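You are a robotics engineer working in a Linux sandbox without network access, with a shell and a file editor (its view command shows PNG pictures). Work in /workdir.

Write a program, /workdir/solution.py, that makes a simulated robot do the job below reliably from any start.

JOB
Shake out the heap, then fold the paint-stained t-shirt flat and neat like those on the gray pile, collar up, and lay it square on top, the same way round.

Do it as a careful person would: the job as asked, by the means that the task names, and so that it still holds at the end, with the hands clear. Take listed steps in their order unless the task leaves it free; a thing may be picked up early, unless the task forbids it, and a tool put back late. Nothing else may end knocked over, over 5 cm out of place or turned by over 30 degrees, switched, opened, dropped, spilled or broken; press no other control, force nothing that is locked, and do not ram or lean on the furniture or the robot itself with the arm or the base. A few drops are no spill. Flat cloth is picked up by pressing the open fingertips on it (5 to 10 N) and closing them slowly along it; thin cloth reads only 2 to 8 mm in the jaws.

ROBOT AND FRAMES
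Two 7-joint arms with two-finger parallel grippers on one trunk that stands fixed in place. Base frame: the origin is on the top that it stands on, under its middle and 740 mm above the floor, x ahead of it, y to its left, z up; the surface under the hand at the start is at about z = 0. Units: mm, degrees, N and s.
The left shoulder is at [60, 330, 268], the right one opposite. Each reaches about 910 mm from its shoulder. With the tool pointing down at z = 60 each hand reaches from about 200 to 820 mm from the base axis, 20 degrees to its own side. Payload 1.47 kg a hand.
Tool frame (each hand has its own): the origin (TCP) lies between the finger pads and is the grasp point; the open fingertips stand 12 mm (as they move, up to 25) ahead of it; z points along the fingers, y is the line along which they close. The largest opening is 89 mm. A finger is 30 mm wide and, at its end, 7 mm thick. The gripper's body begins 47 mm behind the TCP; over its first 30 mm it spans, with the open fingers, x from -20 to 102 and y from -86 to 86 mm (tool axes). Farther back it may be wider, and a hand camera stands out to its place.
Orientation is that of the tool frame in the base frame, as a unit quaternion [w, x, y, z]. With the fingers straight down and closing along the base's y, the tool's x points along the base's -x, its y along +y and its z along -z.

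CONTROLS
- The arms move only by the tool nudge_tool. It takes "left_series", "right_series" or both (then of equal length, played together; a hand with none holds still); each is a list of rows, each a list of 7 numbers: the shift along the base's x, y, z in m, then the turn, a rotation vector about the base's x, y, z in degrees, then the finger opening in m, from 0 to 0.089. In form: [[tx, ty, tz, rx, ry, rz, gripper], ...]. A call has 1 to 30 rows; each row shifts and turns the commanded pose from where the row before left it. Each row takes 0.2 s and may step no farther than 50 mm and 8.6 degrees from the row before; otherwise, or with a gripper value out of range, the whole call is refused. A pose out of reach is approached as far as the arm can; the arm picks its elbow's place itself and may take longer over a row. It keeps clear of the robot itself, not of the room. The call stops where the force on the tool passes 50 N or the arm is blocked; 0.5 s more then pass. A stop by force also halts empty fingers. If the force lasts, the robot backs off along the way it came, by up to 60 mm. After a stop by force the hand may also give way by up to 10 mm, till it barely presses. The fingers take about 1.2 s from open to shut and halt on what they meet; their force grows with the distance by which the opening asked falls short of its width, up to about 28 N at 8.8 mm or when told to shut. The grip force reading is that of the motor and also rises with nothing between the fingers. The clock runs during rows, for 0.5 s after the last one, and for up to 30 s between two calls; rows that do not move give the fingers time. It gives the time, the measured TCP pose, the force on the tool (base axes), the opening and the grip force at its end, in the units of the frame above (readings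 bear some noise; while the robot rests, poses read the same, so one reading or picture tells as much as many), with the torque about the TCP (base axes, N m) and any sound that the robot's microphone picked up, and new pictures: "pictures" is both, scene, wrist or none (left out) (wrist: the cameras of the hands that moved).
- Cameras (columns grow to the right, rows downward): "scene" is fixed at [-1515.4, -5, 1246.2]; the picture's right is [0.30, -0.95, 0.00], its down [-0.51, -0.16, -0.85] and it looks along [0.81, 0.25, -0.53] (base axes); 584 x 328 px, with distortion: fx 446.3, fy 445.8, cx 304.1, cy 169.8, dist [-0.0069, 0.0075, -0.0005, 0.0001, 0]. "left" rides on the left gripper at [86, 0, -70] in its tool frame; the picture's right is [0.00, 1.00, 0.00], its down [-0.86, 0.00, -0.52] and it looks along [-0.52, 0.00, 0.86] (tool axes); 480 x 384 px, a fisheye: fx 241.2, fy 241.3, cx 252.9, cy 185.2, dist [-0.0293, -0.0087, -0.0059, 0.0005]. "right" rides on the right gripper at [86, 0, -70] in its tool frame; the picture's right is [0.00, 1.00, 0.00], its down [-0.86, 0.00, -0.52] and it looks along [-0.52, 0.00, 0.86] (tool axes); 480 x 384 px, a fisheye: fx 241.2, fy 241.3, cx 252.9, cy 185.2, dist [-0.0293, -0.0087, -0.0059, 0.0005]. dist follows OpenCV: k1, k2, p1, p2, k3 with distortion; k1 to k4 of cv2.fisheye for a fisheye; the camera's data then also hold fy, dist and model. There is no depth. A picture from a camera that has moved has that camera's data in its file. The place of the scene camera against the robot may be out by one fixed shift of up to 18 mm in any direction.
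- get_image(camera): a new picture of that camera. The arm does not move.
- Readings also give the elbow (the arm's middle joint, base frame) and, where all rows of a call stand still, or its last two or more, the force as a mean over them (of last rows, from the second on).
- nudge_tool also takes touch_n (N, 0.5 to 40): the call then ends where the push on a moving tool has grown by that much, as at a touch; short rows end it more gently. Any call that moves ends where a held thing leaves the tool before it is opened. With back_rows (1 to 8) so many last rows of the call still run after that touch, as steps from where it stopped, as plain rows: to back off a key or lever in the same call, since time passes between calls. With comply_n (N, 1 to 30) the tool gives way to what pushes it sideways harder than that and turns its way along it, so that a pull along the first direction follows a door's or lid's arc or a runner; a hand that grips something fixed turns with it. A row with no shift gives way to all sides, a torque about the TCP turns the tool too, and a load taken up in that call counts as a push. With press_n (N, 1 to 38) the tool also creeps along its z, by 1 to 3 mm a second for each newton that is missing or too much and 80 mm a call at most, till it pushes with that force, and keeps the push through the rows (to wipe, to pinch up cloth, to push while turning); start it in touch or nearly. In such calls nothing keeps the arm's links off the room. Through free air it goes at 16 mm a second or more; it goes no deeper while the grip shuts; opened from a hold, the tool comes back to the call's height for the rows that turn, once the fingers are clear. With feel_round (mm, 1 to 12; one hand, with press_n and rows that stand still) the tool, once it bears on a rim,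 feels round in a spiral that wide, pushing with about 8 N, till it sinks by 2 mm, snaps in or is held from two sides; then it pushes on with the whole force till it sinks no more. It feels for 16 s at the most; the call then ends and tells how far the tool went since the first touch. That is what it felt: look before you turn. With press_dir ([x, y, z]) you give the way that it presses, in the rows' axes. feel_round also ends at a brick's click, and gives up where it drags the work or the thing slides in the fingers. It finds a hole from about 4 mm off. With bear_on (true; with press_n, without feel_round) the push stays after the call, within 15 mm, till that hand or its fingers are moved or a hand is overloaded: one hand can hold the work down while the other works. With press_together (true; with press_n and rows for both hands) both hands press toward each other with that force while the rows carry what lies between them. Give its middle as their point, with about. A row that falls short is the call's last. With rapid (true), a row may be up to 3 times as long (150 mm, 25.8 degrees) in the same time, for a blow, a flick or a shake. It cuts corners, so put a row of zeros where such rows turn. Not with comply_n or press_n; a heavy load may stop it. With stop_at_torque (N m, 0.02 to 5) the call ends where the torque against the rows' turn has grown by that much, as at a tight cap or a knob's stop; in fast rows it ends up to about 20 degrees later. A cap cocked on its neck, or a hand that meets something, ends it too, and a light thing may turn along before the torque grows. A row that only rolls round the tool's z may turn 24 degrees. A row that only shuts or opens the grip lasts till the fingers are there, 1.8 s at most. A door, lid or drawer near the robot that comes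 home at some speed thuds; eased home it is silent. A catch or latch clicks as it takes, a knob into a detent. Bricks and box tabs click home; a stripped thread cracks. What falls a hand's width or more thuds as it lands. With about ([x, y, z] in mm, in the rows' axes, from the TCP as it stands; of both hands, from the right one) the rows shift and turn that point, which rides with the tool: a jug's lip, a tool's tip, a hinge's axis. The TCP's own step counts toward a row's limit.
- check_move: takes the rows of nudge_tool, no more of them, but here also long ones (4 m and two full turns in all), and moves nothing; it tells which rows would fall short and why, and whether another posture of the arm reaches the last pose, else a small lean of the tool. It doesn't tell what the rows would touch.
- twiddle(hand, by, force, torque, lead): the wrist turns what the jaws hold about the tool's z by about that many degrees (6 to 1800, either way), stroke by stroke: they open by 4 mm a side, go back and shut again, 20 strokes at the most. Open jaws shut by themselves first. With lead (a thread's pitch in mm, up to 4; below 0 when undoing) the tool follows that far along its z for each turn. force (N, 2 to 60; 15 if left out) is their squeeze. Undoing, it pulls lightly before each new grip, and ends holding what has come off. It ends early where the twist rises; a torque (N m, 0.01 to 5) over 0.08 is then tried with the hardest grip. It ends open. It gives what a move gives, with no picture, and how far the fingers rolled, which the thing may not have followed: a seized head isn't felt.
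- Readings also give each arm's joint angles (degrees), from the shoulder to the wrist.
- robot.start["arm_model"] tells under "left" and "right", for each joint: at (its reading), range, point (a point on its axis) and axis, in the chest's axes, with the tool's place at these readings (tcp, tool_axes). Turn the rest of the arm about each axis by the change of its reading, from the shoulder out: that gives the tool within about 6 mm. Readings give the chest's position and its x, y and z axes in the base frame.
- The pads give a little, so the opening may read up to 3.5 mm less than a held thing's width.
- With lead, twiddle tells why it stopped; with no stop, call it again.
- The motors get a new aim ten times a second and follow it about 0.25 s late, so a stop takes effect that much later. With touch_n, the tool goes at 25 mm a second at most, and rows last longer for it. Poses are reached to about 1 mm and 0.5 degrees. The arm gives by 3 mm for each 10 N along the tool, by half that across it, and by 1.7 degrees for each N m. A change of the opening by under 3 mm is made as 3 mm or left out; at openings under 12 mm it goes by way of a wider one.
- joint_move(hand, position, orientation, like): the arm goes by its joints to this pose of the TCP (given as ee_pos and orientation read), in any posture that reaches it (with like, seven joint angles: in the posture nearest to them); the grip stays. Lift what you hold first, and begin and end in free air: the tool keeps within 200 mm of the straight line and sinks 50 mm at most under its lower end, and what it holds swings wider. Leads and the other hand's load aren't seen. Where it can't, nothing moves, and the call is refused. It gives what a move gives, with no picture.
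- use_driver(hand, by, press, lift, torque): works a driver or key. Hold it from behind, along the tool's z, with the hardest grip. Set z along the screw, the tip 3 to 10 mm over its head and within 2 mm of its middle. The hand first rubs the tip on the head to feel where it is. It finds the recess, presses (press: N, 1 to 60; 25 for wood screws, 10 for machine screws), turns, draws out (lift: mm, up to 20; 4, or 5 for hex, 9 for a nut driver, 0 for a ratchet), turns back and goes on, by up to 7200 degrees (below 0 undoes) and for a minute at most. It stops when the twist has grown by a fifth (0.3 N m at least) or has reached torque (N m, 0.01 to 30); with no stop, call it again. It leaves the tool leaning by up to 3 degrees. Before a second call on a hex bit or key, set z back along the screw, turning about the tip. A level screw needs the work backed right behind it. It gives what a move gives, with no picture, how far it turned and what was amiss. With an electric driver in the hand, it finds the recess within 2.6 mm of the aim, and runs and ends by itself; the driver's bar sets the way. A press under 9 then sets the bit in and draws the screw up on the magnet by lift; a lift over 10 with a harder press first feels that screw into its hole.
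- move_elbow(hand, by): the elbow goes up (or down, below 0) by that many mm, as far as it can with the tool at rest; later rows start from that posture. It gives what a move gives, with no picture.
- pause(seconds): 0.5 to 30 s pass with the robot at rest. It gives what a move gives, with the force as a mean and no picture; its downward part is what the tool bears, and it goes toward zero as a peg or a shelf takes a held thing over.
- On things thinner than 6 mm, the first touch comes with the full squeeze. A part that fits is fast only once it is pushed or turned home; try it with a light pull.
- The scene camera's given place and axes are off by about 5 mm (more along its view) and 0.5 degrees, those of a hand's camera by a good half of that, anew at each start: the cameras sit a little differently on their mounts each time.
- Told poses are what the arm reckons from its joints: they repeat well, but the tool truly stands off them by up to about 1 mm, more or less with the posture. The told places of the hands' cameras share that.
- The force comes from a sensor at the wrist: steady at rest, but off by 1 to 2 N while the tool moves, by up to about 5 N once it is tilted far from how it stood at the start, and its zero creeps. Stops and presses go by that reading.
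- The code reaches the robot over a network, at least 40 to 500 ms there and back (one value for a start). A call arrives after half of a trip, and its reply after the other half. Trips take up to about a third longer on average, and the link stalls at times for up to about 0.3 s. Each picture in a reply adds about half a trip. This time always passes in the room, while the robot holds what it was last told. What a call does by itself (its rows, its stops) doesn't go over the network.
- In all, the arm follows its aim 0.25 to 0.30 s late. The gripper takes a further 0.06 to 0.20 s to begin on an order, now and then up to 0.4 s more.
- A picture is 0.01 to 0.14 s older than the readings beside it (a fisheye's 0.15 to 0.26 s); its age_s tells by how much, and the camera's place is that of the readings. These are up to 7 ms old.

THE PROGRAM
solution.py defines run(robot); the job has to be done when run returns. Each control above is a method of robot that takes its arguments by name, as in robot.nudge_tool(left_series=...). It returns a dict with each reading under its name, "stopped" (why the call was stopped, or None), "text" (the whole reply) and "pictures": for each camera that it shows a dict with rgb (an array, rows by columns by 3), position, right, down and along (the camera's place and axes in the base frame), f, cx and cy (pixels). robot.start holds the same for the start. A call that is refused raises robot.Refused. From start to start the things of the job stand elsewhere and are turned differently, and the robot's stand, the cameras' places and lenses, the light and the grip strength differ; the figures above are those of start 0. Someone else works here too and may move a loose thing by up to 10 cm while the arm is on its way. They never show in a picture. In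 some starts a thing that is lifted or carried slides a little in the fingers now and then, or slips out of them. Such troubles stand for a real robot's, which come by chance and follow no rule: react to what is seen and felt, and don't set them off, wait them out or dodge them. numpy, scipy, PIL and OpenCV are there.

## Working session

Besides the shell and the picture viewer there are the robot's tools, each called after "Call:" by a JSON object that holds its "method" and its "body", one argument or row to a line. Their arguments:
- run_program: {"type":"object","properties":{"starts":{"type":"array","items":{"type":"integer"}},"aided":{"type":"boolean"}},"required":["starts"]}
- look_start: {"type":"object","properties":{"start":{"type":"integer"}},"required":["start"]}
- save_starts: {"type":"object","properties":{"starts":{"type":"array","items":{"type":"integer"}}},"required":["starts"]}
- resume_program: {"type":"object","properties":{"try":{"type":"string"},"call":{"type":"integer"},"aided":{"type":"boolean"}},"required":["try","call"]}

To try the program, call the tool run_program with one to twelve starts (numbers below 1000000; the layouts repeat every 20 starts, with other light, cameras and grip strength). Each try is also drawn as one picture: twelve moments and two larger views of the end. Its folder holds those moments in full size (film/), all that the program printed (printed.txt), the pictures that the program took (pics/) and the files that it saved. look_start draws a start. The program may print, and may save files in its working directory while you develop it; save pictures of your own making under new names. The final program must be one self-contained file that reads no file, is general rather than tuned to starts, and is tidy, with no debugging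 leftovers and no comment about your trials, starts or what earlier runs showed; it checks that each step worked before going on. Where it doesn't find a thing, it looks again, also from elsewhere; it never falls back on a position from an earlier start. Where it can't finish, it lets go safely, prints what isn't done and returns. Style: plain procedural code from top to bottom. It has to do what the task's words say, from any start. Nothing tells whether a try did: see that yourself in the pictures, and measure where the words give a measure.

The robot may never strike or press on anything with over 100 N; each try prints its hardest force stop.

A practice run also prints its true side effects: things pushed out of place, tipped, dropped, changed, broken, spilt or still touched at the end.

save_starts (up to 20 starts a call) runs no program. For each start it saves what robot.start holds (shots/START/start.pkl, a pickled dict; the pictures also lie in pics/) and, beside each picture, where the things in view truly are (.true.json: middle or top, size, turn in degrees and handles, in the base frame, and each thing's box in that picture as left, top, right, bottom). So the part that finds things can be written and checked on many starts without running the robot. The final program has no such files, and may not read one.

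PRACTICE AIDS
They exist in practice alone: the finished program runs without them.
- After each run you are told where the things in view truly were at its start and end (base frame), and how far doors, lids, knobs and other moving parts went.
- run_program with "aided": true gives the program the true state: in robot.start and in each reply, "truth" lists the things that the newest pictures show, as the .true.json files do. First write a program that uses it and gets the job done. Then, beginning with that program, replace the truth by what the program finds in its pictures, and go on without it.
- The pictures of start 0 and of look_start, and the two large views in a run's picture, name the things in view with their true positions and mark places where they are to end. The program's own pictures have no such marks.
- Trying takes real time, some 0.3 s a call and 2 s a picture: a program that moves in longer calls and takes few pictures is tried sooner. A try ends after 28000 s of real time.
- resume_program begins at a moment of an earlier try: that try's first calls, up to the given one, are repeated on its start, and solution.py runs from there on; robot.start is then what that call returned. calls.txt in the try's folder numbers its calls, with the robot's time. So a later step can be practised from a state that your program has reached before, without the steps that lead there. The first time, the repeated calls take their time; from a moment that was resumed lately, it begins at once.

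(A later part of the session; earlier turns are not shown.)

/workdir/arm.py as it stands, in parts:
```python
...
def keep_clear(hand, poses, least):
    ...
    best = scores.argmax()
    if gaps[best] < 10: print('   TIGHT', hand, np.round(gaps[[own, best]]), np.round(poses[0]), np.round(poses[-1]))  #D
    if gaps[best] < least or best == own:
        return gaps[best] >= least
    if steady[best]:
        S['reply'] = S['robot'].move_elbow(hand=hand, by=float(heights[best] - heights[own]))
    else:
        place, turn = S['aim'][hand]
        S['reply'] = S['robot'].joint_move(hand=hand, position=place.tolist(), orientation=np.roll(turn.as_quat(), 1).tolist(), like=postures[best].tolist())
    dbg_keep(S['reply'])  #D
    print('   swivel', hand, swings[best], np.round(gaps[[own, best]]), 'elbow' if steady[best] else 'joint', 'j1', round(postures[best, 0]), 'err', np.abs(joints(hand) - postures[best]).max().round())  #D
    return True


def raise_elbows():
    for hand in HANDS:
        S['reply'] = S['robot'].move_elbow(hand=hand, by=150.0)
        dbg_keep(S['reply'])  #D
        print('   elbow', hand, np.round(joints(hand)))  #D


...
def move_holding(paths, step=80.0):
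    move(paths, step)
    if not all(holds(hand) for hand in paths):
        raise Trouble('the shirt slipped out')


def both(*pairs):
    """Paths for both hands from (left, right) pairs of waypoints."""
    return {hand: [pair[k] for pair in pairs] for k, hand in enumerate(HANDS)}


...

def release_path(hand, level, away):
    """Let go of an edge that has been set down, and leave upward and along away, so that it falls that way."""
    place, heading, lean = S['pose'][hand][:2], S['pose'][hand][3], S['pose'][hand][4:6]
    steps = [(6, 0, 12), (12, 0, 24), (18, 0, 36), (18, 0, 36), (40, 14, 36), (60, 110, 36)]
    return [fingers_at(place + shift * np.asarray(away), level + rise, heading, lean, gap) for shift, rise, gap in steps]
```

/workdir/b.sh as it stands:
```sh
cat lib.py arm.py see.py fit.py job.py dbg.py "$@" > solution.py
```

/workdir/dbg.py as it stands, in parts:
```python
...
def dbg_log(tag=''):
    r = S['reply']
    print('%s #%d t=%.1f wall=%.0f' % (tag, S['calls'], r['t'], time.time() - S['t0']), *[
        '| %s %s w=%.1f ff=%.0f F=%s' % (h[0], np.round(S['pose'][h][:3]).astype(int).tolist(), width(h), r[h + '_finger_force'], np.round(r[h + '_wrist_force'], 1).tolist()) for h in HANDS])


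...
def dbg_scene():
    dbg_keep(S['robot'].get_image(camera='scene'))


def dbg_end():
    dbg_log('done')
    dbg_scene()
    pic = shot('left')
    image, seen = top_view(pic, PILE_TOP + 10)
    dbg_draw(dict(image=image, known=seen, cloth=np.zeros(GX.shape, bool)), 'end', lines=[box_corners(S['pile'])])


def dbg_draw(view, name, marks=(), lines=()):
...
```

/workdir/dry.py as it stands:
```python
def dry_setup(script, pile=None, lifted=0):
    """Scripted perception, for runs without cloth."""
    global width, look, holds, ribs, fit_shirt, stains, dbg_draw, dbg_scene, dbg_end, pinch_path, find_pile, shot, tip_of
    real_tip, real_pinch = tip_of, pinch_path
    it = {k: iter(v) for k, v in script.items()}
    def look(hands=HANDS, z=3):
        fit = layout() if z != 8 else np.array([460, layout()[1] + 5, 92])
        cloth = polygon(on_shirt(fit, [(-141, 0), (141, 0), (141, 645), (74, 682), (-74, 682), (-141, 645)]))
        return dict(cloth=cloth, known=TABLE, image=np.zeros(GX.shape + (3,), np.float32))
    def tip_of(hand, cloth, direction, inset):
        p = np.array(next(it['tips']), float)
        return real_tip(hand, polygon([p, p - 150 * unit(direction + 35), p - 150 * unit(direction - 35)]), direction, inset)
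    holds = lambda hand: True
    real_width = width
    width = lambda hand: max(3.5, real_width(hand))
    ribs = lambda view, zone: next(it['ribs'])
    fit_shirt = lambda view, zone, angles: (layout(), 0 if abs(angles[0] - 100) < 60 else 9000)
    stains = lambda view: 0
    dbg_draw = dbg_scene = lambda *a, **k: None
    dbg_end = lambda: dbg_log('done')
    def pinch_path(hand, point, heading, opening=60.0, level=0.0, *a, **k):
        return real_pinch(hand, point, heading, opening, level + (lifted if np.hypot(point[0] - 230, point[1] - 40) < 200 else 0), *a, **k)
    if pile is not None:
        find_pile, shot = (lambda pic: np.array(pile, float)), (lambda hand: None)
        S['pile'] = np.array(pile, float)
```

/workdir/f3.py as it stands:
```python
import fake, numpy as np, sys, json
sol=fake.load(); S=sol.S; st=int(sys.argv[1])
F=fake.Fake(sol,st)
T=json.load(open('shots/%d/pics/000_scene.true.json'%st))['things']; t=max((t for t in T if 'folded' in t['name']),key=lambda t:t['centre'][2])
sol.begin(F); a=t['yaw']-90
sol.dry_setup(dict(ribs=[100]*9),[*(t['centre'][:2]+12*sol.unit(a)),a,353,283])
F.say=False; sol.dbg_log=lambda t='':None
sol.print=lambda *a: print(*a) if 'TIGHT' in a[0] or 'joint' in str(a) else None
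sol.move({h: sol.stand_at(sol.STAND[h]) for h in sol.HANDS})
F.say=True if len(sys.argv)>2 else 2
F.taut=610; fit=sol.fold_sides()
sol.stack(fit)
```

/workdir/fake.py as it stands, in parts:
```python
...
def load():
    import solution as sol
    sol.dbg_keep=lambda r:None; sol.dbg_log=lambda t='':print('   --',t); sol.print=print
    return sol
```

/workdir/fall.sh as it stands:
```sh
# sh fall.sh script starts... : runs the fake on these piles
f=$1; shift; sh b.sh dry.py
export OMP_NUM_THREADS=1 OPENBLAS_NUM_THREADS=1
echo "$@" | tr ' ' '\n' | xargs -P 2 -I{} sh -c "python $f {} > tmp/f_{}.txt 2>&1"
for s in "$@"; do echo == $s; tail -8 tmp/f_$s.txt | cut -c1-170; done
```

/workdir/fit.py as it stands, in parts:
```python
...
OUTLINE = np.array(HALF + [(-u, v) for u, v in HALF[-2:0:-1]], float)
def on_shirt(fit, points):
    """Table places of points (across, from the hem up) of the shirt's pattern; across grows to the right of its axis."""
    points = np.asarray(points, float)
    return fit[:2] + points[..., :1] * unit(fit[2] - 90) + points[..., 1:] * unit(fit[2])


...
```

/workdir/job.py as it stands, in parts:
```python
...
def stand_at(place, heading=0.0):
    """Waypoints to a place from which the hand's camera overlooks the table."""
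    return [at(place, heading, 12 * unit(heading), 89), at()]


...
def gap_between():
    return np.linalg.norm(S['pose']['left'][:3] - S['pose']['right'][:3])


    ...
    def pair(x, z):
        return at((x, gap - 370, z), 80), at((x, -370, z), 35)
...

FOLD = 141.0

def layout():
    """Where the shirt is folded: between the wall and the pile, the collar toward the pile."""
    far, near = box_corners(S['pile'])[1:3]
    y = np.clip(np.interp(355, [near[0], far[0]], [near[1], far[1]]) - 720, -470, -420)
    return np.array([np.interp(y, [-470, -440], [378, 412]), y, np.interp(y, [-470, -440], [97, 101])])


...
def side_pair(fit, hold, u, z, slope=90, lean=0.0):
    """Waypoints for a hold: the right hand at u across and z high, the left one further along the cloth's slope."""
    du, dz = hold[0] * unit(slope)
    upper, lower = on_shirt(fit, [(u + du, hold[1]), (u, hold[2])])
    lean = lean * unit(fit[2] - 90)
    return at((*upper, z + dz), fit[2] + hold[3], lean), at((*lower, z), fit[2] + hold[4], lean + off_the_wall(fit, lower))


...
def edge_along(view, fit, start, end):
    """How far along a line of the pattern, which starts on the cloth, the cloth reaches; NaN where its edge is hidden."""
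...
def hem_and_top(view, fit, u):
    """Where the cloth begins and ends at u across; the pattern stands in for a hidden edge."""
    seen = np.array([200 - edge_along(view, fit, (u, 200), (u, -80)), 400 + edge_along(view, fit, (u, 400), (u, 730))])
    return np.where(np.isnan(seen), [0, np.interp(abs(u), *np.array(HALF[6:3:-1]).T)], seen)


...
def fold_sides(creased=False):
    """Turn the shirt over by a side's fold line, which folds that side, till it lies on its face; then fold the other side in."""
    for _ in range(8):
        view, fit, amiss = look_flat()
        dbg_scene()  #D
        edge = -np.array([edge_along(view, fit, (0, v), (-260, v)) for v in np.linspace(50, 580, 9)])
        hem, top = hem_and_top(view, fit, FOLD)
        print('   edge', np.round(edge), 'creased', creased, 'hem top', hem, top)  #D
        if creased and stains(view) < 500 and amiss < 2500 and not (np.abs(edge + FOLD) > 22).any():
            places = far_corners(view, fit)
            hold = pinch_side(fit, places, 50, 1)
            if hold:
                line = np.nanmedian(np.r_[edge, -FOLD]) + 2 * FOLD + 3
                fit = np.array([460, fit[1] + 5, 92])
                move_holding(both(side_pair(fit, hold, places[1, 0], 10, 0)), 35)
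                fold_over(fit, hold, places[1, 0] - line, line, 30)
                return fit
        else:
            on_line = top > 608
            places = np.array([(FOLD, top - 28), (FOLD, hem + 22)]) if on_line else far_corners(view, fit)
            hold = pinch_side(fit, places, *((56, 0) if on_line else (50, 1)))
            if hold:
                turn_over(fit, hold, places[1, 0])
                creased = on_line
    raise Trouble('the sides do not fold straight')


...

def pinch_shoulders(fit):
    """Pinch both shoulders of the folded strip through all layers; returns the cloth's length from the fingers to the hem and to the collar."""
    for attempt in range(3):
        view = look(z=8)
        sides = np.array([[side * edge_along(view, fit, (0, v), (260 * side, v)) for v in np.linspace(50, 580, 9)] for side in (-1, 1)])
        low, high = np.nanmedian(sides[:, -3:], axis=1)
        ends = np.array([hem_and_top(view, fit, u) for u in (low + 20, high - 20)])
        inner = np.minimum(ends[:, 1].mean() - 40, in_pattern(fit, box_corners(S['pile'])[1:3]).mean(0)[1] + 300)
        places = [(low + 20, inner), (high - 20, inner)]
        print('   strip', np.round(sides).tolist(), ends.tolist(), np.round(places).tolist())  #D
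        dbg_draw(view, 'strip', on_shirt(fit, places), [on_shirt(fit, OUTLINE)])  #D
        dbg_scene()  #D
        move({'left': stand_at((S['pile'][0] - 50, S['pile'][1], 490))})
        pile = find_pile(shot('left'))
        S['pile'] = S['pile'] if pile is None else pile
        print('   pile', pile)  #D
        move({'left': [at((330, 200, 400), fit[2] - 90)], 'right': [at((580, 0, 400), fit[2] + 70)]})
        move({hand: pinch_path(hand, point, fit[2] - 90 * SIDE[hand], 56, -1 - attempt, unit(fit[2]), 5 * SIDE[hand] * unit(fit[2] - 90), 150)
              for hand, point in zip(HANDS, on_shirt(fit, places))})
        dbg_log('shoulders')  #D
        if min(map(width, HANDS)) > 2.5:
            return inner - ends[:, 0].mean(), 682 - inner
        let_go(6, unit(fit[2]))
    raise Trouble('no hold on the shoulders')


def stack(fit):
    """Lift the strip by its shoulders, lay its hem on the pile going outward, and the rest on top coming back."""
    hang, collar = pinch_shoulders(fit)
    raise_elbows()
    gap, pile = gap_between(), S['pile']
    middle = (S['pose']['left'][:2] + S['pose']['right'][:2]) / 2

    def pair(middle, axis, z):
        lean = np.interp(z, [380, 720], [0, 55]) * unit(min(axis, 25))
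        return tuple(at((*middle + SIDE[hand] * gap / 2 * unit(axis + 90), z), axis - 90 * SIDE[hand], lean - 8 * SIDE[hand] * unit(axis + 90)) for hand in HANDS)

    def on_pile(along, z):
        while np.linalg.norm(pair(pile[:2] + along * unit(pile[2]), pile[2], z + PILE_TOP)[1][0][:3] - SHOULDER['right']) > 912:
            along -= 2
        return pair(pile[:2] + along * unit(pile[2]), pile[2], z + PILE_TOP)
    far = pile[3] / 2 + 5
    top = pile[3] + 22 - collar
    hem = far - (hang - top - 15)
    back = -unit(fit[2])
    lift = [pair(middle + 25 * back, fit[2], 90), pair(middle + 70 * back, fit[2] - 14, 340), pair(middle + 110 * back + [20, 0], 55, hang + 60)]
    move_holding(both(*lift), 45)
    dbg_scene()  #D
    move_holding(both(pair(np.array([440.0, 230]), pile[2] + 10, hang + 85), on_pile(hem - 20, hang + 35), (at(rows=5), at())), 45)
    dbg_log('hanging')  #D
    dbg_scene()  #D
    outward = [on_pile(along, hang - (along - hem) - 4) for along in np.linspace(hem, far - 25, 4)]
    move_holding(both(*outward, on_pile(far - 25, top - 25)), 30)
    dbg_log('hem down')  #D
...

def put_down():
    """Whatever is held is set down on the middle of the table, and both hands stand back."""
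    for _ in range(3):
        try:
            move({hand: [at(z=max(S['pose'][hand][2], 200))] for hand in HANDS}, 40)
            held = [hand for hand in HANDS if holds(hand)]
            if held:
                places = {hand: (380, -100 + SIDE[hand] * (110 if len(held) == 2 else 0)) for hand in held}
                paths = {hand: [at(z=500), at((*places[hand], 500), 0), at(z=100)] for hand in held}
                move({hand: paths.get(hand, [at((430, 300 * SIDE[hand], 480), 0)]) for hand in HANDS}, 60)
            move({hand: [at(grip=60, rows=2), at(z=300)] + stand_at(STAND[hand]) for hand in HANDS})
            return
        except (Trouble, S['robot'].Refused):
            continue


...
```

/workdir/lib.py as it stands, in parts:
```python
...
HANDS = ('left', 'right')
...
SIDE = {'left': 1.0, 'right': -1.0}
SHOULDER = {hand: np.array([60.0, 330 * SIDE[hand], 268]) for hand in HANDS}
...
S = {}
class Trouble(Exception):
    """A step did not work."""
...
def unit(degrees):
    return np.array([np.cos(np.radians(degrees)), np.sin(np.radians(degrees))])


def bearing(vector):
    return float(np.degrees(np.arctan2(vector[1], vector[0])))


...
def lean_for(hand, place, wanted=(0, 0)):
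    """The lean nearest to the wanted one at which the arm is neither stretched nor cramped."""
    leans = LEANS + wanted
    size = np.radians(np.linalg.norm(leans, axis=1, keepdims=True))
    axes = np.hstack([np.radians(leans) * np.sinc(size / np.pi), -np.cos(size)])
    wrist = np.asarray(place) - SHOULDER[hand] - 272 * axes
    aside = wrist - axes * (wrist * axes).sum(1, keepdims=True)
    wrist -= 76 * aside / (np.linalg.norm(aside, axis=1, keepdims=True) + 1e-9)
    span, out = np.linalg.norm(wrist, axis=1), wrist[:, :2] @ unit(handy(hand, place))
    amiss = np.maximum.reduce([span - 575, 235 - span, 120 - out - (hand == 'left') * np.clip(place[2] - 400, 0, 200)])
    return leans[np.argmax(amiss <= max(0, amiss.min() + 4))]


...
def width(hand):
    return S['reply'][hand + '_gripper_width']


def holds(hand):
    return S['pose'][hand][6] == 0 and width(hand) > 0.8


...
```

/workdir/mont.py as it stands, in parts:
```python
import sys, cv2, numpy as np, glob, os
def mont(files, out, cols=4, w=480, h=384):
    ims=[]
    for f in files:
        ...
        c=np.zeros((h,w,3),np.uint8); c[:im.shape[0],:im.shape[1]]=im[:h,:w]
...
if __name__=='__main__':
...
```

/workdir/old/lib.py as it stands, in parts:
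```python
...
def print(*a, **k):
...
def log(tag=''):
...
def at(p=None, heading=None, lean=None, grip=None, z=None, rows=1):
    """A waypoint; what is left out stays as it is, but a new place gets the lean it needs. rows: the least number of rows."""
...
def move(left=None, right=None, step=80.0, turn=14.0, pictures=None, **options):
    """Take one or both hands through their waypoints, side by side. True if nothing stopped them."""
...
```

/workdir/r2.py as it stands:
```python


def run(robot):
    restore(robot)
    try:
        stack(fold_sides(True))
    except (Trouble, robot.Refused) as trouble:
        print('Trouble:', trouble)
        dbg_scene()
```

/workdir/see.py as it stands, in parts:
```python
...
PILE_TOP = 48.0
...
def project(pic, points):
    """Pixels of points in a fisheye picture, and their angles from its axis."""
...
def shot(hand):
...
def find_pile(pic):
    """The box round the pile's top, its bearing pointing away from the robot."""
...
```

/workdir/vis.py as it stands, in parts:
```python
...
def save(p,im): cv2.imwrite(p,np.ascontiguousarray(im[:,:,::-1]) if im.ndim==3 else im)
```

View /workdir/v/m.png

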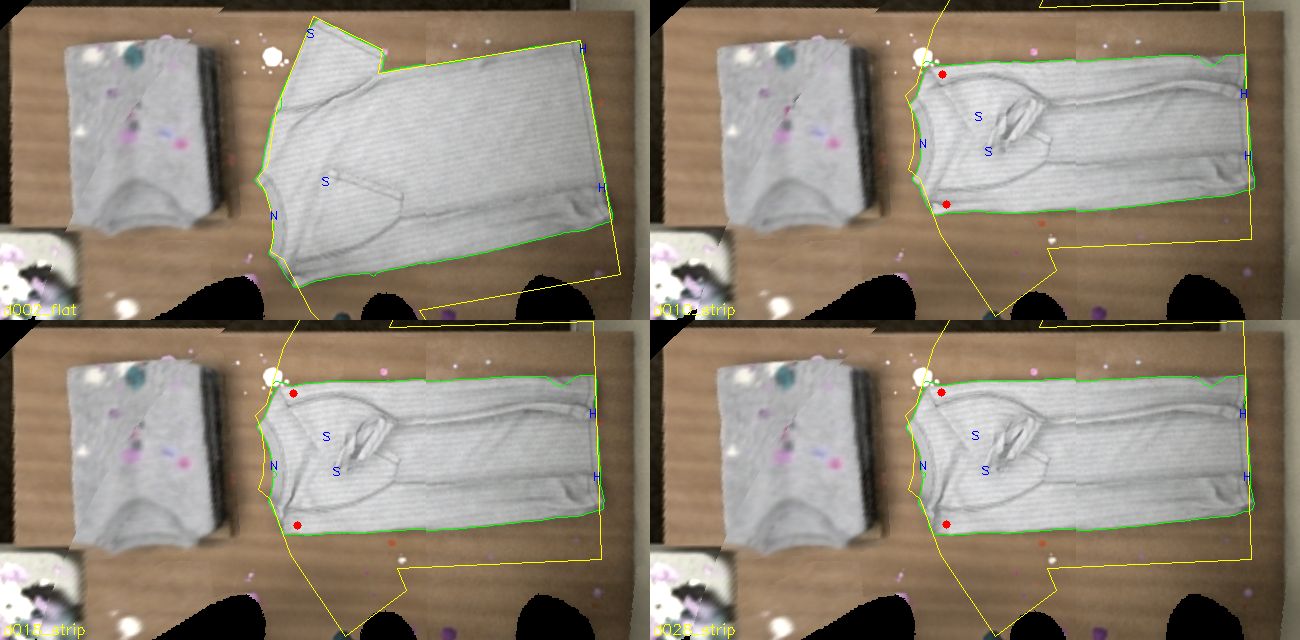

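```bash
cd /workdir; python - <<'EOF'
s=open('lib.py').read()
s=s.replace("[span - 575, 235 - span,","[span - np.interp(place[2], [60, 200], [615, 575]), 235 - span,")
open('lib.py','w').write(s)
s=open('job.py').read()
s=s.replace("""                fit = np.array([460, fit[1] + 5, 92])
                move_holding(both(side_pair(fit, hold, places[1, 0], 10, 0)), 35)
""","")
s=s.replace("- 720, -470, -420)","- 720, -470, -430)")
a=s.index("def pinch_shoulders(fit):"); b=s.index("def stack(fit):")
s=s[:a]+'''def pinch_shoulder(hand, fit):
    """Pinch that hand's shoulder of the folded strip through all layers; returns the cloth's length from there to the hem."""
    side, stand = -SIDE[hand], S['pose'][hand].copy()
    for attempt in range(3):
        view = look(HANDS if hand == 'right' else [hand], 8)
        u = side * (np.nanmedian([edge_along(view, fit, (0, v), (260 * side, v)) for v in (540, 560, 580, 600)]) - 20)
        hem, top = hem_and_top(view, fit, u - 8 * side)
        point = on_shirt(fit, (u, top - 42))
        print('   shoulder', hand, u, hem, top)  #D
        dbg_draw(view, 'strip', [point], [on_shirt(fit, OUTLINE)])  #D
        aside = {'left': [at((330, 380, 480))]} if hand == 'right' else {}
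        move({hand: pinch_path(hand, point, fit[2] + 90 * side, 56, -1 - attempt, unit(fit[2]), above=150), **aside})
        dbg_log('shoulder')  #D
        if width(hand) > 2.5:
            return top - 42 - hem
        move({hand: release_path(hand, 6, unit(fit[2])) + stand_at(stand[:3], stand[3])})
    raise Trouble('no hold on the %s shoulder' % hand)


def take_strip(fit):
    """Pinch the far shoulder, draw it out till the near one is clear of the left arm's foot, and pinch that too."""
    hang = pinch_shoulder('right', fit)
    x, y = S['pose']['right'][:2]
    goal = np.array([max(x, 305 + np.sqrt(max(305 ** 2 - (330 - y) ** 2, 0))), y - 5])
    fit = np.array([*fit[:2], fit[2] + bearing(goal - fit[:2]) - bearing([x, y] - fit[:2])])
    move({'right': [at((*goal, 10), fit[2] + 90)]}, 30)
    move({'left': stand_at((S['pile'][0] - 50, S['pile'][1], 490))})
    pile = find_pile(shot('left'))
    S['pile'] = S['pile'] if pile is None else pile
    print('   pile', pile, 'fit', fit)  #D
    move({'left': stand_at((330, 190, 400))})
    pinch_shoulder('left', fit)
    return hang


'''+s[b:]
s=s.replace("""    hang, collar = pinch_shoulders(fit)
    raise_elbows()
""","""    hang, collar = take_strip(fit), 72
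    raise_elbows()
    axis = bearing(S['pose']['right'][:2] - S['pose']['left'][:2]) + 90
""")
s=s.replace("""    back = -unit(fit[2])
    lift = [pair(middle + 25 * back, fit[2], 90), pair(middle + 70 * back, fit[2] - 14, 340),""","""    back = -unit(axis)
    lift = [pair(middle + 25 * back, axis, 90), pair(middle + 70 * back, axis - 14, 340),""")
s=s.replace("""        if width(hand) > 2.5:
            return top - 42 - hem""","""        if width(hand) > 2.5 and holds('right'):
            return top - 42 - hem""")
open('job.py','w').write(s)
s=open('dry.py').read()
s=s.replace("fit = layout() if z != 8 else np.array([460, layout()[1] + 5, 92])","fit = layout() - ([26, 0, 0] if len(hands) == 2 else [26, 0, 13])")
s=s.replace("(layout(), 0 if","(layout() - [26, 0, 0], 0 if")
open('dry.py','w').write(s)
EOF
sh fall.sh f3.py 2 3 5 8 10 11 13 17 | grep -v "t=2"; sh b.sh state.py r2.py
```

```text
== 2
== 3
   swivel right -5 [ 7. 27.] joint j1 -4 err 0.0
   TIGHT right [9. 9.] [ 281. -443.   12.  101.  -17.   -7.    0.] [ 430. -270.  480.    0.   12.    0.   89.]
== 5
== 8
   swivel right -17 [ 9. 47.] joint j1 2 err 0.0
   swivel right 14 [-25.  28.] joint j1 -5 err 0.0
== 10
   swivel right -7 [ 4. 30.] joint j1 -3 err 0.0
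== 11
   swivel right -5 [ 7. 26.] joint j1 -4 err 0.0
== 13
   swivel right -5 [ 4. 24.] joint j1 -5 err 0.0
== 17
```

Call:
{"method": "resume_program", "body": {
  "try": "015_start5",
  "call": 91,
  "aided": true
}}

```text
start 5: the program ran to its end; ended at 244 s after 30 calls; force stops 0; side effects: none; picture: runs/017_start5/film.png
truly, at the start (base frame, mm): paint-stained t-shirt middle [230.0, 40.0, 40.0], its own corners (two of the hem, then the upper outer ends) [[134.0, 144.0, 2.0], [233.0, 46.0, 1.0], [115.0, 19.0, 2.0], [208.0, 139.0, 1.0]], the middle of its top edge [344.0, -44.0, 2.0], 13% lying open; folded gray t-shirt middle [425.0, 461.0, 38.0], turned 94.0 degrees; folded gray t-shirt middle [427.0, 464.0, 19.0], turned 92.0 degrees; shirt board middle [423.0, 464.0, 5.0], turned 93.0 degrees
truly, at the end (base frame, mm): paint-stained t-shirt middle [445.0, 471.0, 61.0], its own corners (two of the hem, then the upper outer ends) [[263.0, 369.0, 58.0], [278.0, 555.0, 50.0], [423.0, 562.0, 57.0], [526.0, 319.0, 68.0]], the middle of its top edge [295.0, 454.0, 64.0], 29% lying open
```

```bash
cd /workdir; d=$(ls -d runs/* | tail -1); grep -v "^gap" $d/out.txt | cut -c1-240; python mont.py "$d/d*.png" 2 650 320
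```

```text
   truth #1 [[604, -384, 2], [325, -423, 20], [338, 129, 10], [634, 159, 1], [269, 233, 2]] open 0.77 top 35.0 down
   ribs 101 1033
   flat fit [ 386. -420.  100.] 0.0 stains 0.0 layout [ 412. -430.  101.]
   edge [-138. -139. -144. -148. -151. -148. -151. -148. -148.] creased True hem top -3.0 654.0
   swivel right 8 [-9. 28.] joint j1 0 err 0.0
side #5 t=196.0 wall=57 | l [618, 134, -1] w=3.1 ff=8 F=[1.5, 0.0, 4.5] | r [573, -365, -1] w=3.8 ff=11 F=[1.5, 0.8, 6.2]
folded #6 t=200.3 wall=129 | l [268, 74, 18] w=2.8 ff=8 F=[-0.1, -0.2, 0.6] | r [477, -382, 18] w=3.8 ff=11 F=[-1.3, 0.2, 0.0]
   truth #8 [[453, -404, 11], [329, -421, 20], [341, 127, 9], [250, 84, 30], [273, 231, 3]] open 0.55 top 35.0 down
   shoulder right 118.5 -2.0 663.0
shoulder #10 t=210.2 wall=208 | l [330, 380, 480] w=88.9 ff=0 F=[-0.1, 0.1, 0.0] | r [398, 213, -1] w=4.5 ff=8 F=[-0.2, 2.3, 7.5]
   truth #13 [[409, -393, 11], [284, -367, 20], [496, 143, 6], [402, 141, 31], [475, 256, 13]] open 0.54 top 35.0 down
   pile [439.24145126 465.75749969   3.69138743 351.01211677 281.60802305] fit [ 385.9238959  -419.522259     83.06744361]
   shoulder left -135.5 0.0 690.0
shoulder #16 t=219.9 wall=361 | l [330, 240, 0] w=4.5 ff=27 F=[0.2, 1.3, 12.5] | r [586, 208, 10] w=3.5 ff=6 F=[-0.5, 0.4, 0.8]
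   elbow left [ 20.  -5.  -1. 162.  -2.  29.  13.]
   elbow right [  34.   62.   22.   60.  -26.   47. -116.]
   truth #20 [[563, 32, 31], [411, 189, 61], [329, 104, 536], [584, 34, 472], [458, 105, 699]] open 0.08 top 724.0 up
hanging #21 t=230.1 wall=517 | l [285, 586, 706] w=3.8 ff=28 F=[0.9, -1.6, 0.3] | r [301, 327, 706] w=3.5 ff=6 F=[-2.3, -0.6, 0.4]
   truth #22 [[293, 386, 69], [278, 537, 76], [223, 521, 539], [294, 315, 511], [271, 445, 719]] open 0.07 top 744.0 up
hem down #23 t=234.8 wall=581 | l [586, 605, 324] w=3.5 ff=28 F=[0.4, -0.7, -0.3] | r [603, 346, 324] w=3.1 ff=6 F=[-1.5, 0.3, 0.5]
   truth #24 [[263, 370, 57], [280, 553, 53], [557, 511, 164], [610, 325, 129], [586, 465, 340]] open 0.31 top 363.0 down
top down #25 t=238.3 wall=646 | l [311, 587, 70] w=3.8 ff=28 F=[1.6, -0.7, 1.6] | r [327, 329, 70] w=3.5 ff=6 F=[0.2, 0.6, 0.5]
   truth #26 [[263, 369, 57], [279, 555, 50], [423, 562, 56], [526, 320, 69], [309, 456, 87]] open 0.29 top 111.0 down
done #28 t=243.7 wall=683 | l [389, 466, 490] w=88.9 ff=0 F=[0.4, -0.3, 0.4] | r [430, -130, 480] w=88.9 ff=0 F=[-0.5, 0.4, -0.1]
   truth #29 [[263, 369, 58], [278, 555, 50], [423, 562, 57], [526, 319, 68], [295, 454, 64]] open 0.29 top 91.0 down
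```

View /workdir/v/m.png

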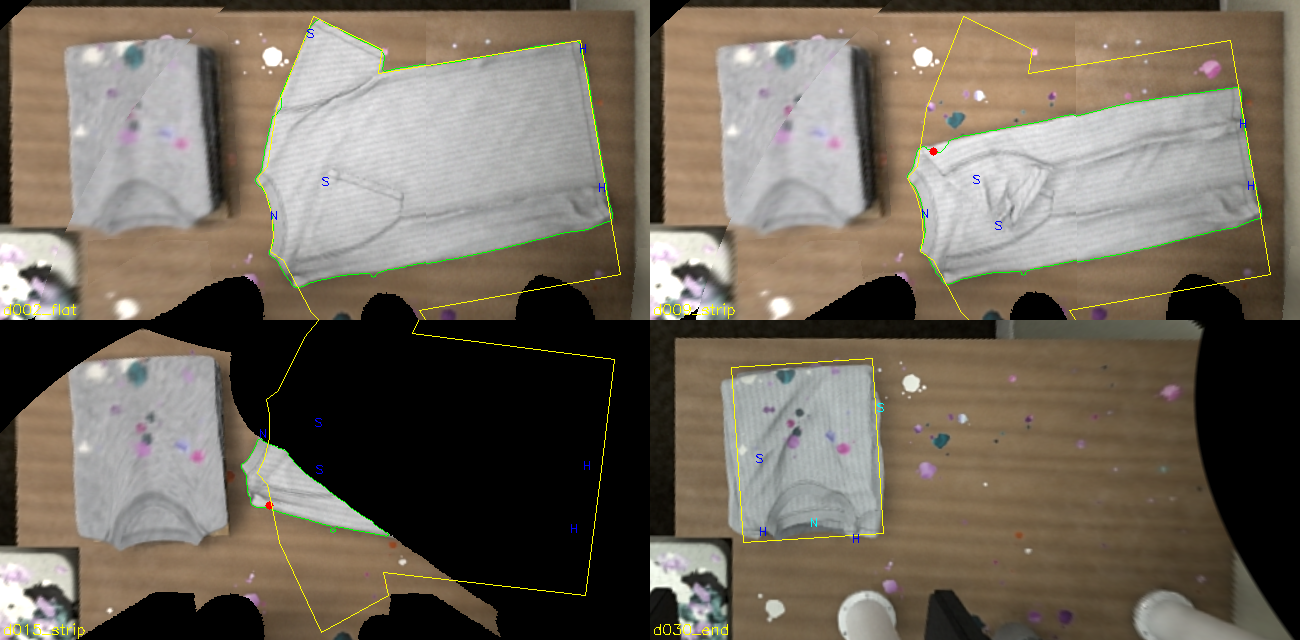

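```bash
cd /workdir; d=runs/017_start5; ls $d/pics $d/film; python - <<'EOF'
import cv2,glob,numpy as np
d='/workdir/runs/017_start5'
sc=sorted(glob.glob(d+'/pics/*scene.png'))
ims=[cv2.resize(cv2.imread(f)[0:230,220:470],None,fx=1.7,fy=1.7,interpolation=cv2.INTER_CUBIC) for f in sc[-5:]]
l=cv2.imread(sorted(glob.glob(d+'/pics/*left.png'))[-1])
l=cv2.resize(l[40:300,120:400],None,fx=3,fy=3,interpolation=cv2.INTER_CUBIC)
top=np.hstack(ims[:4]); bot=np.zeros((780,top.shape[1],3),np.uint8); bot[:,:840]=l; 
e=cv2.resize(cv2.imread(sc[-1])[90:200,260:400],None,fx=6,fy=6,interpolation=cv2.INTER_CUBIC); bot[:660,850:850+840]=e
cv2.imwrite('/workdir/v/m.png',np.vstack([top,bot]))
EOF
```

```text
runs/017_start5/film:
00_186s.png
01_190s.png
02_204s.png
03_204s.png
04_215s.png
05_226s.png
06_230s.png
07_235s.png
08_238s.png
09_238s.png
10_244s.png
11_244s.png

runs/017_start5/pics:
118_left.json
118_left.png
119_right.json
119_right.png
120_scene.json
120_scene.png
126_left.json
126_left.png
127_right.json
127_right.png
131_left.json
131_left.png
134_left.json
134_left.png
139_scene.json
139_scene.png
141_scene.json
141_scene.png
143_scene.json
143_scene.png
145_scene.json
145_scene.png
148_scene.json
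148_scene.png
149_left.json
149_left.png
```

View /workdir/v/m.png

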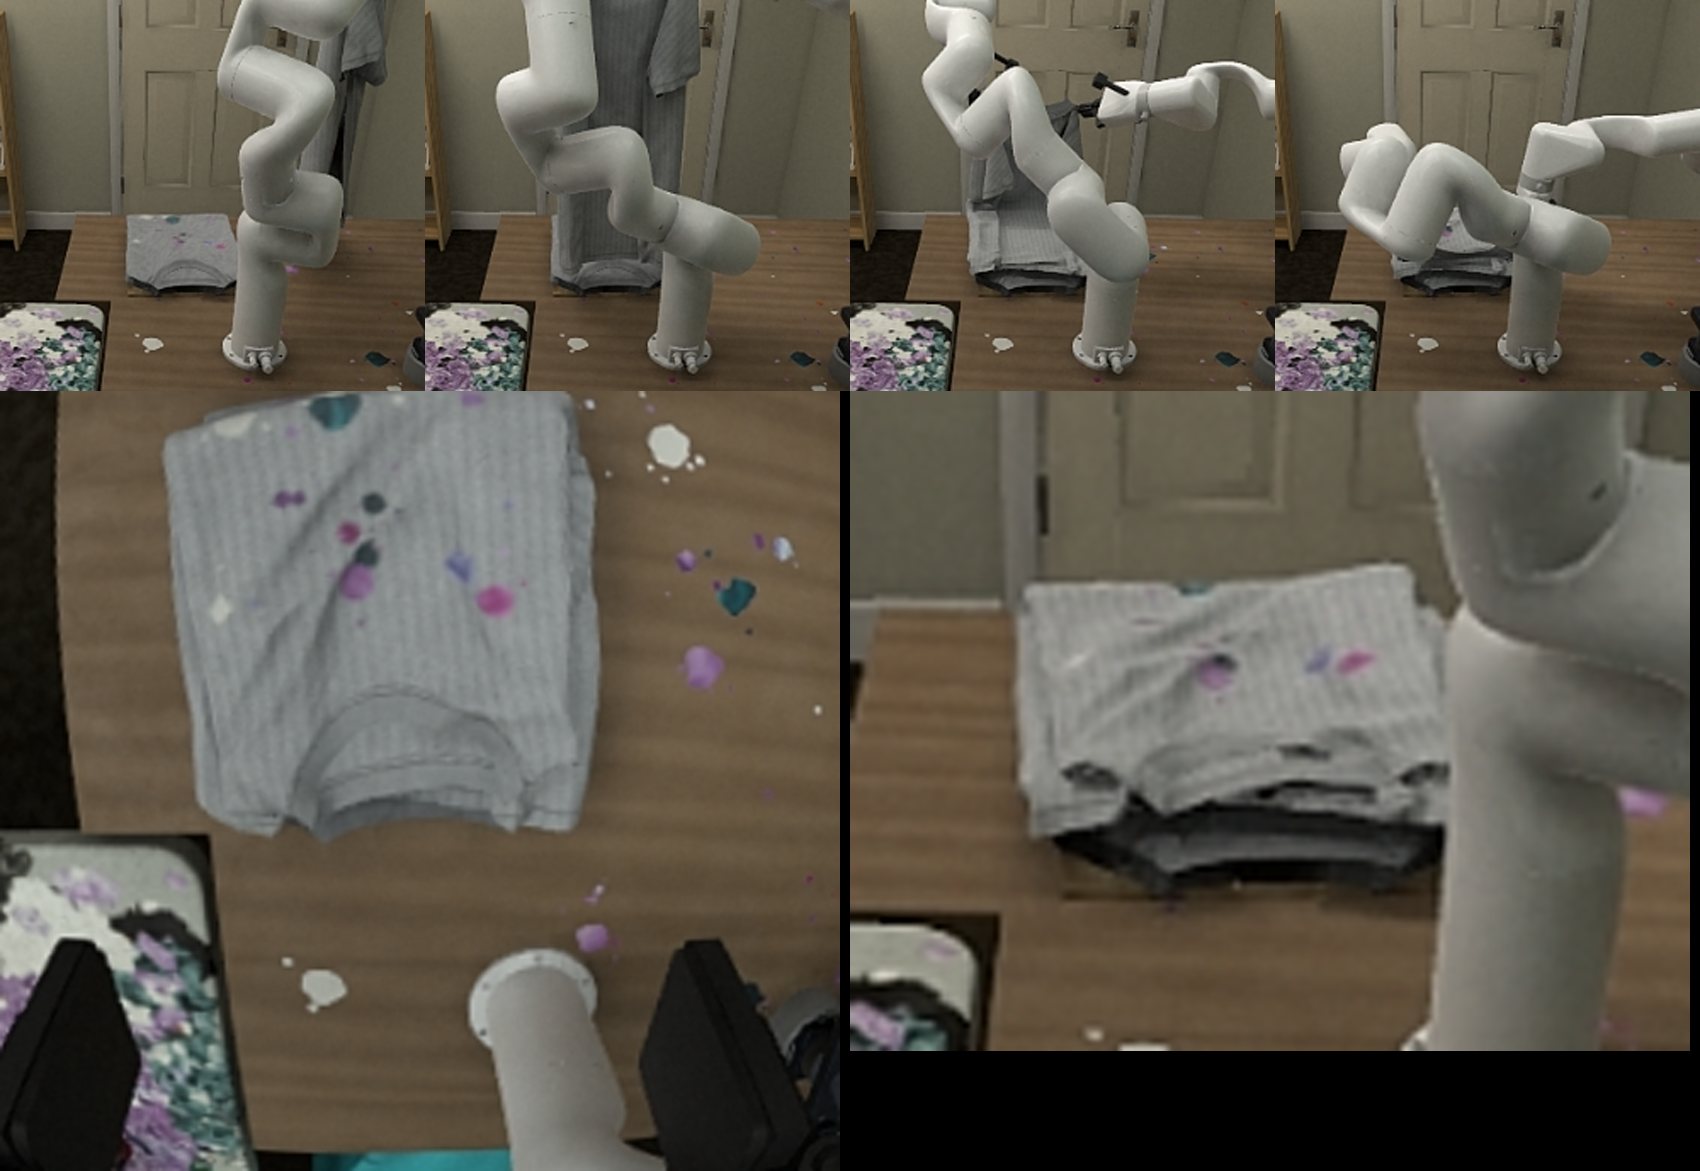

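View /workdir/runs/017_start5/film.png

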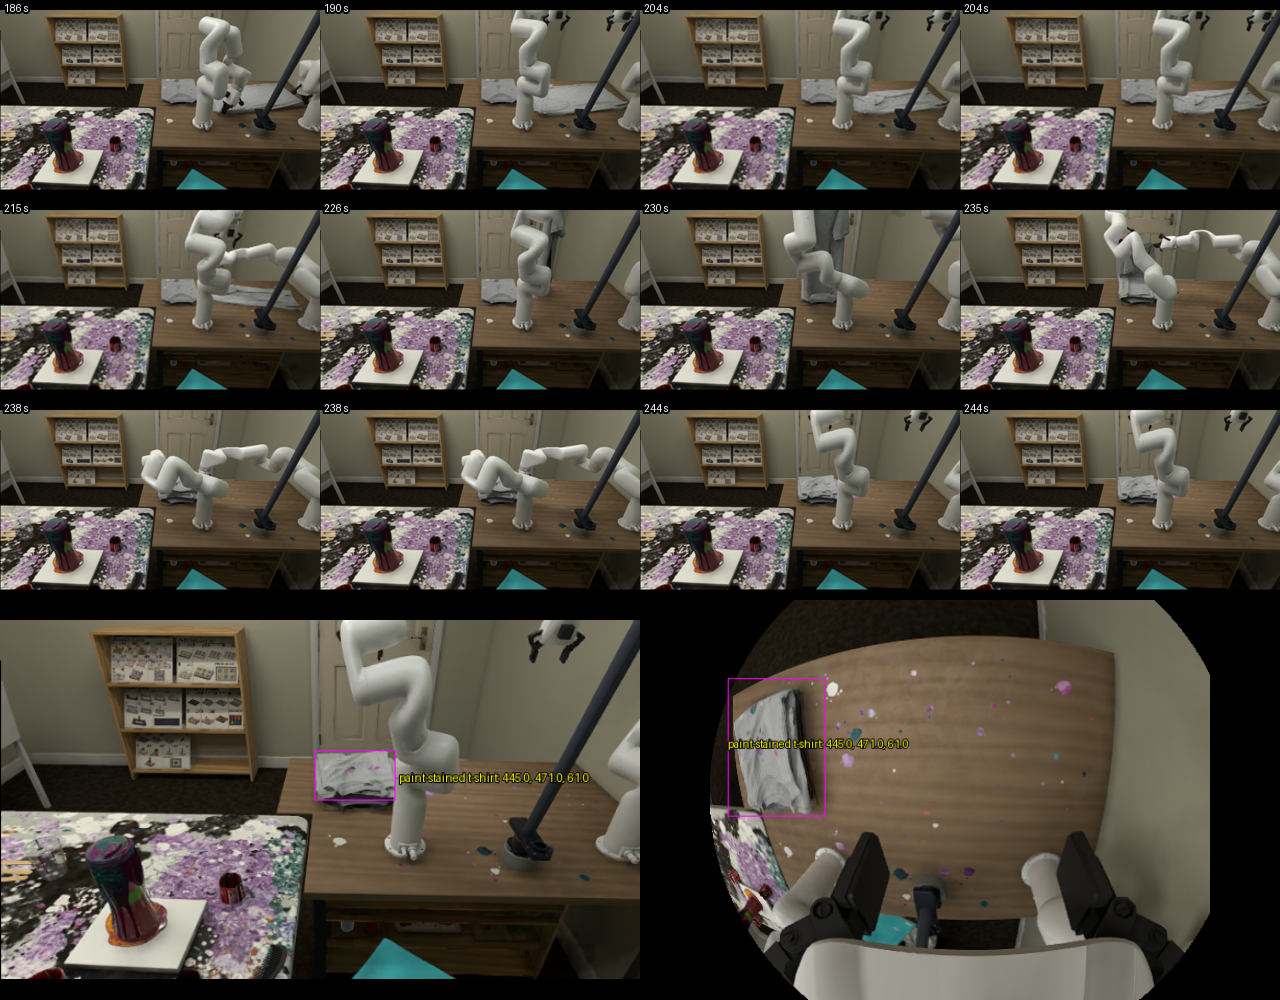

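```bash
cd /workdir; sh b.sh; cat > pv.py <<'EOF'
"""python pv.py RUN... : pile before | after, in the pile's own frame, with the true box."""
import sys, glob, json, numpy as np, cv2, vis, solution as sol
def rect(f, box, z):
    p=vis.load(f); A,B=np.meshgrid(np.arange(230,-230,-.8),np.arange(190,-190,-.8),indexing='ij')
    P=box[:2]+A[...,None]*sol.unit(box[2])+B[...,None]*sol.unit(box[2]+90)
    u,v,_=sol.project(p,np.dstack([P,np.full_like(A,z)]))
    im=cv2.remap(p['rgb'],u.astype(np.float32),v.astype(np.float32),cv2.INTER_CUBIC).astype(np.float32)
    g=np.median(im[200:380,150:320].reshape(-1,3),0); im=np.clip((im/g-1)*260+165,0,255).astype(np.uint8)
    for m,c in ((0,(255,255,0)),(25,(255,0,0))):
        cv2.rectangle(im,(int((190-143-m)/.8),int((230-186-m)/.8)),(int((190+143+m)/.8),int((230+186+m)/.8)),c,1)
    return im
ims=[]
for d in sys.argv[1:]:
    st=int(d.split('start')[-1].split('_')[0])
    T=json.load(open('shots/%d/pics/000_scene.true.json'%(st%20)))['things']; t=max((t for t in T if 'folded' in t['name']),key=lambda t:t['centre'][2])
    box=np.array([*t['centre'][:2],t['yaw']-90]); F=sorted(glob.glob(d+'/pics/*left.png'))
    near=[f for f in F if np.hypot(*(np.array(json.load(open(f[:-4]+'.json'))['position'][:2])-box[:2]))<110]
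    if len(sys.argv)<4: ims.append(rect(near[-2],box,46))
    im=rect(near[-1],box,60); cv2.putText(im,d.split('/')[-1],(4,16),0,0.55,(255,255,0),1); ims.append(im)
while len(ims)>4 and len(ims)%4: ims.append(ims[0]*0)
vis.save('v/m.png',np.vstack([np.hstack(ims[i:i+4]) for i in range(0,len(ims),4)]))
EOF
python pv.py runs/017_start5; python - <<'EOF'
import json
L=[json.loads(l) for l in open('/workdir/runs/017_start5/log.jsonl')]
print(json.dumps(L[-1]['truth'])[:1500])
for e in L:
    if e['call'] in (16,21,23,25): print(e['call'],{h:[round(x) for x in e['pose'][h]] for h in e['pose']})
EOF
```

```text
[{"name": "paint-stained t-shirt", "centre": [445.0, 471.0, 61.0], "corners": [[269.0, 608.0, 36.0], [263.0, 317.0, 42.0], [594.0, 333.0, 64.0], [571.0, 630.0, 63.0]], "top_z": 91.0, "own_corners": [[263.0, 369.0, 58.0], [278.0, 555.0, 50.0], [423.0, 562.0, 57.0], [526.0, 319.0, 68.0]], "lies_open": 0.29, "neck": [295.0, 454.0, 64.0]}]
16 {'left': [330, 240, 0, -7, -5, 2, 0], 'right': [586, 208, 10, 173, 10, 10, 0]}
21 {'left': [285, 586, 706, -86, 58, -2, 0], 'right': [301, 327, 706, 94, 75, 61, 0]}
23 {'left': [586, 605, 324, -86, 11, -3, 0], 'right': [603, 346, 324, 94, 44, 55, 0]}
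25 {'left': [311, 587, 70, -86, 1, -8, 0], 'right': [327, 329, 70, 94, -1, 8, 0]}
```

View /workdir/v/m.png

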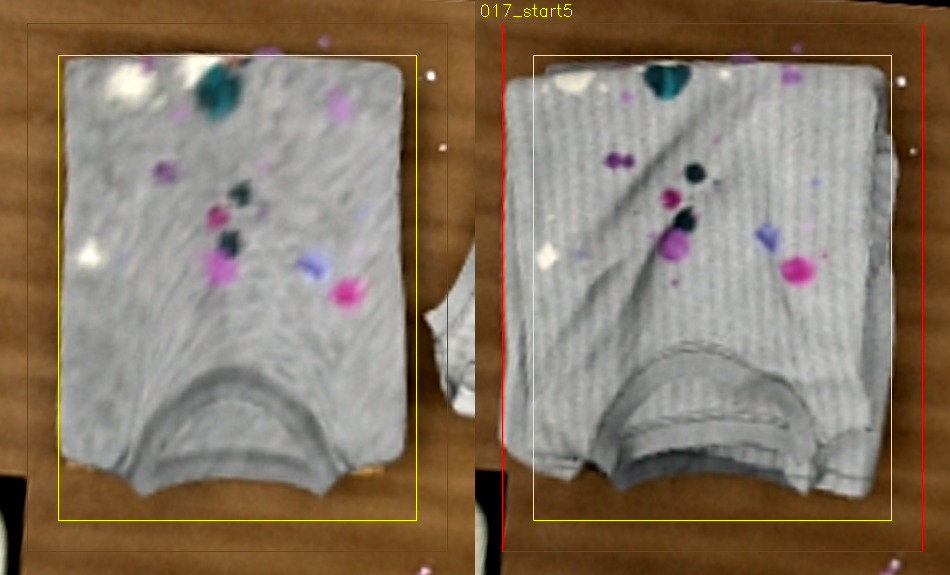

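```bash
cd /workdir; python - <<'EOF'
s=open('job.py').read()
s=s.replace("FOLD = 141.0","FOLD = 134.0")
s=s.replace("2 * FOLD + 3","2 * FOLD")
s=s.replace("not (np.abs(edge + FOLD) > 22).any()","not (np.abs(edge + FOLD + 5) > 22).any()")
a=s.index("def pinch_shoulder(hand, fit):"); b=s.index("def put_down():")
s=s[:a]+'''GRIP_TO_COLLAR = 76.0


def pinch_shoulder(hand, fit):
    """Pinch that hand's shoulder of the folded strip through all layers; returns the place in the pattern and its distance from the hem."""
    side, stand = -SIDE[hand], S['pose'][hand].copy()
    for attempt in range(3):
        view = look(HANDS if hand == 'right' else [hand], 8)
        u = side * (np.nanmedian([edge_along(view, fit, (0, v), (260 * side, v)) for v in (540, 560, 580, 600)]) - 32)
        hem, top = hem_and_top(view, fit, u + 12 * side)
        place = np.array([u, top - 48])
        print('   shoulder', hand, u, hem, top)  #D
        dbg_draw(view, 'strip', [on_shirt(fit, place)], [on_shirt(fit, OUTLINE)])  #D
        aside = {'left': [at((330, 380, 480))]} if hand == 'right' else {}
        move({hand: pinch_path(hand, on_shirt(fit, place), fit[2] + 90 * side, 64, -1 - attempt, unit(fit[2]), above=150), **aside})
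        dbg_log('shoulder')  #D
        if width(hand) > 2.5 and holds('right'):
            return place, place[1] - hem
        move({hand: release_path(hand, 6, unit(fit[2])) + stand_at(stand[:3], stand[3])})
    raise Trouble('no hold on the %s shoulder' % hand)


def take_strip(fit):
    """Pinch the far shoulder, draw it out till the near one is clear of the left arm's foot, and pinch that too."""
    place, hang = pinch_shoulder('right', fit)
    x, y = S['pose']['right'][:2]
    y = max(y - 55, min(y, 130))
    goal = np.array([max(x, 270 + np.sqrt(max(305 ** 2 - (300 - y) ** 2, 0))), y])
    axis = fit[2] - (goal[0] - x) / 10
    fit = np.r_[goal - on_shirt(np.array([0, 0, axis]), place), axis]
    move_holding({'right': [at((*goal, 14), axis + 90, (-18, 0))]}, 30)
    move({'left': stand_at((S['pile'][0] - 50, S['pile'][1], 490))})
    pile = find_pile(shot('left'))
    S['pile'] = S['pile'] if pile is None else pile
    print('   pile', pile, 'fit', fit)  #D
    move({'left': stand_at((300, 190, 400))})
    pinch_shoulder('left', fit)
    return hang


def stack(fit):
    """Lift the strip by its shoulders, lay its hem on the pile going outward, and the rest on top coming back."""
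    hang = take_strip(fit) + 20
    raise_elbows()
    gap, pile = gap_between(), S['pile']
    axis = bearing(S['pose']['right'][:2] - S['pose']['left'][:2]) + 90
    middle = (S['pose']['left'][:2] + S['pose']['right'][:2]) / 2

    def pair(middle, axis, z):
        lean = np.interp(z, [380, 720], [0, 55]) * unit(min(axis, 25))
        return tuple(at((*middle + SIDE[hand] * gap / 2 * unit(axis + 90), z), axis - 90 * SIDE[hand], lean - 12 * SIDE[hand] * unit(axis + 90)) for hand in HANDS)

    def on_pile(along, z):
        while np.linalg.norm(pair(pile[:2] + along * unit(pile[2]), pile[2], z + PILE_TOP)[1][0][:3] - SHOULDER['right']) > 912:
            along -= 2
        return pair(pile[:2] + along * unit(pile[2]), pile[2], z + PILE_TOP)
    far = pile[3] / 2 + 2
    top = pile[3] + 6 - GRIP_TO_COLLAR
    touch = far - (hang - top - 35) + 28
    back = -unit(axis)
    lift = [pair(middle + 25 * back, axis, 90), pair(middle + 70 * back, axis - 14, 340), pair(middle + 110 * back + [20, 0], 55, hang + 45)]
    move_holding(both(*lift[:2]), 45)
    dbg_scene()  #D
    move_holding(both(*lift[2:]), 45)
    dbg_scene()  #D
    move_holding(both(pair(np.array([440.0, 230]), pile[2] + 10, hang + 75), on_pile(touch - 15, hang + 25), (at(rows=5), at())), 45)
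    dbg_log('hanging')  #D
    dbg_scene()  #D
    outward = [on_pile(along, hang - (along - touch) - 12) for along in np.linspace(touch, far - 15, 4)]
    move_holding(both(*outward, on_pile(far - 15, top - 15)), 30)
    dbg_log('hem down')  #D
    dbg_scene()  #D
    move_holding(both(on_pile(60, top - 85), on_pile(far - top + 45, 85), on_pile(far - top, 20)), 45)
    dbg_log('top down')  #D
    dbg_scene()  #D
    sweep = [(8, 0, 14), (18, 0, 24), (40, 0, 26), (62, 0, 26), (70, 25, 26), (60, 110, 26)]
    move({hand: release_path(hand, PILE_TOP + 18, -unit(pile[2]), sweep) for hand in HANDS})
    move({'left': [at((*pile[:2] + [0, 60], 300))] + stand_at((pile[0] - 50, pile[1], 490)), 'right': [at((420, 170, 300))] + stand_at((430, -130, 480))})
    dbg_end()  #D


'''+s[b:]
open('job.py','w').write(s)
s=open('arm.py').read()
s=s.replace("def release_path(hand, level, away):","def release_path(hand, level, away, steps=((6, 0, 12), (12, 0, 24), (18, 0, 36), (18, 0, 36), (40, 14, 36), (60, 110, 36))):")
s=s.replace("    steps = [(6, 0, 12), (12, 0, 24), (18, 0, 36), (18, 0, 36), (40, 14, 36), (60, 110, 36)]\n","")
open('arm.py','w').write(s)
s=open('dry.py').read()
s=s.replace("fit = layout() - ([26, 0, 0] if len(hands) == 2 else [26, 0, 13])","fit = layout() - [26, 0, 0] if len(hands) == 2 else np.r_[S['pose']['right'][:2] - on_shirt(np.array([0, 0, 86.]), (102, 606)), 86]")
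s=s.replace("141","134")
open('dry.py','w').write(s)
EOF
sh fall.sh f3.py 2 3 5 8 10 11 13 17 | grep -v "t=2"; sh b.sh state.py r2.py
```

```text
== 2
== 3
   swivel right -5 [ 6. 26.] joint j1 -4 err 0.0
== 5
== 8
   swivel right -17 [ 9. 47.] joint j1 2 err 0.0
   swivel right 14 [-23.  27.] joint j1 -5 err 0.0
== 10
   swivel right -7 [ 3. 29.] joint j1 -2 err 0.0
== 11
   swivel right -6 [ 5. 27.] joint j1 -7 err 0.0
== 13
   swivel right -5 [ 3. 24.] joint j1 -5 err 0.0
== 17
```

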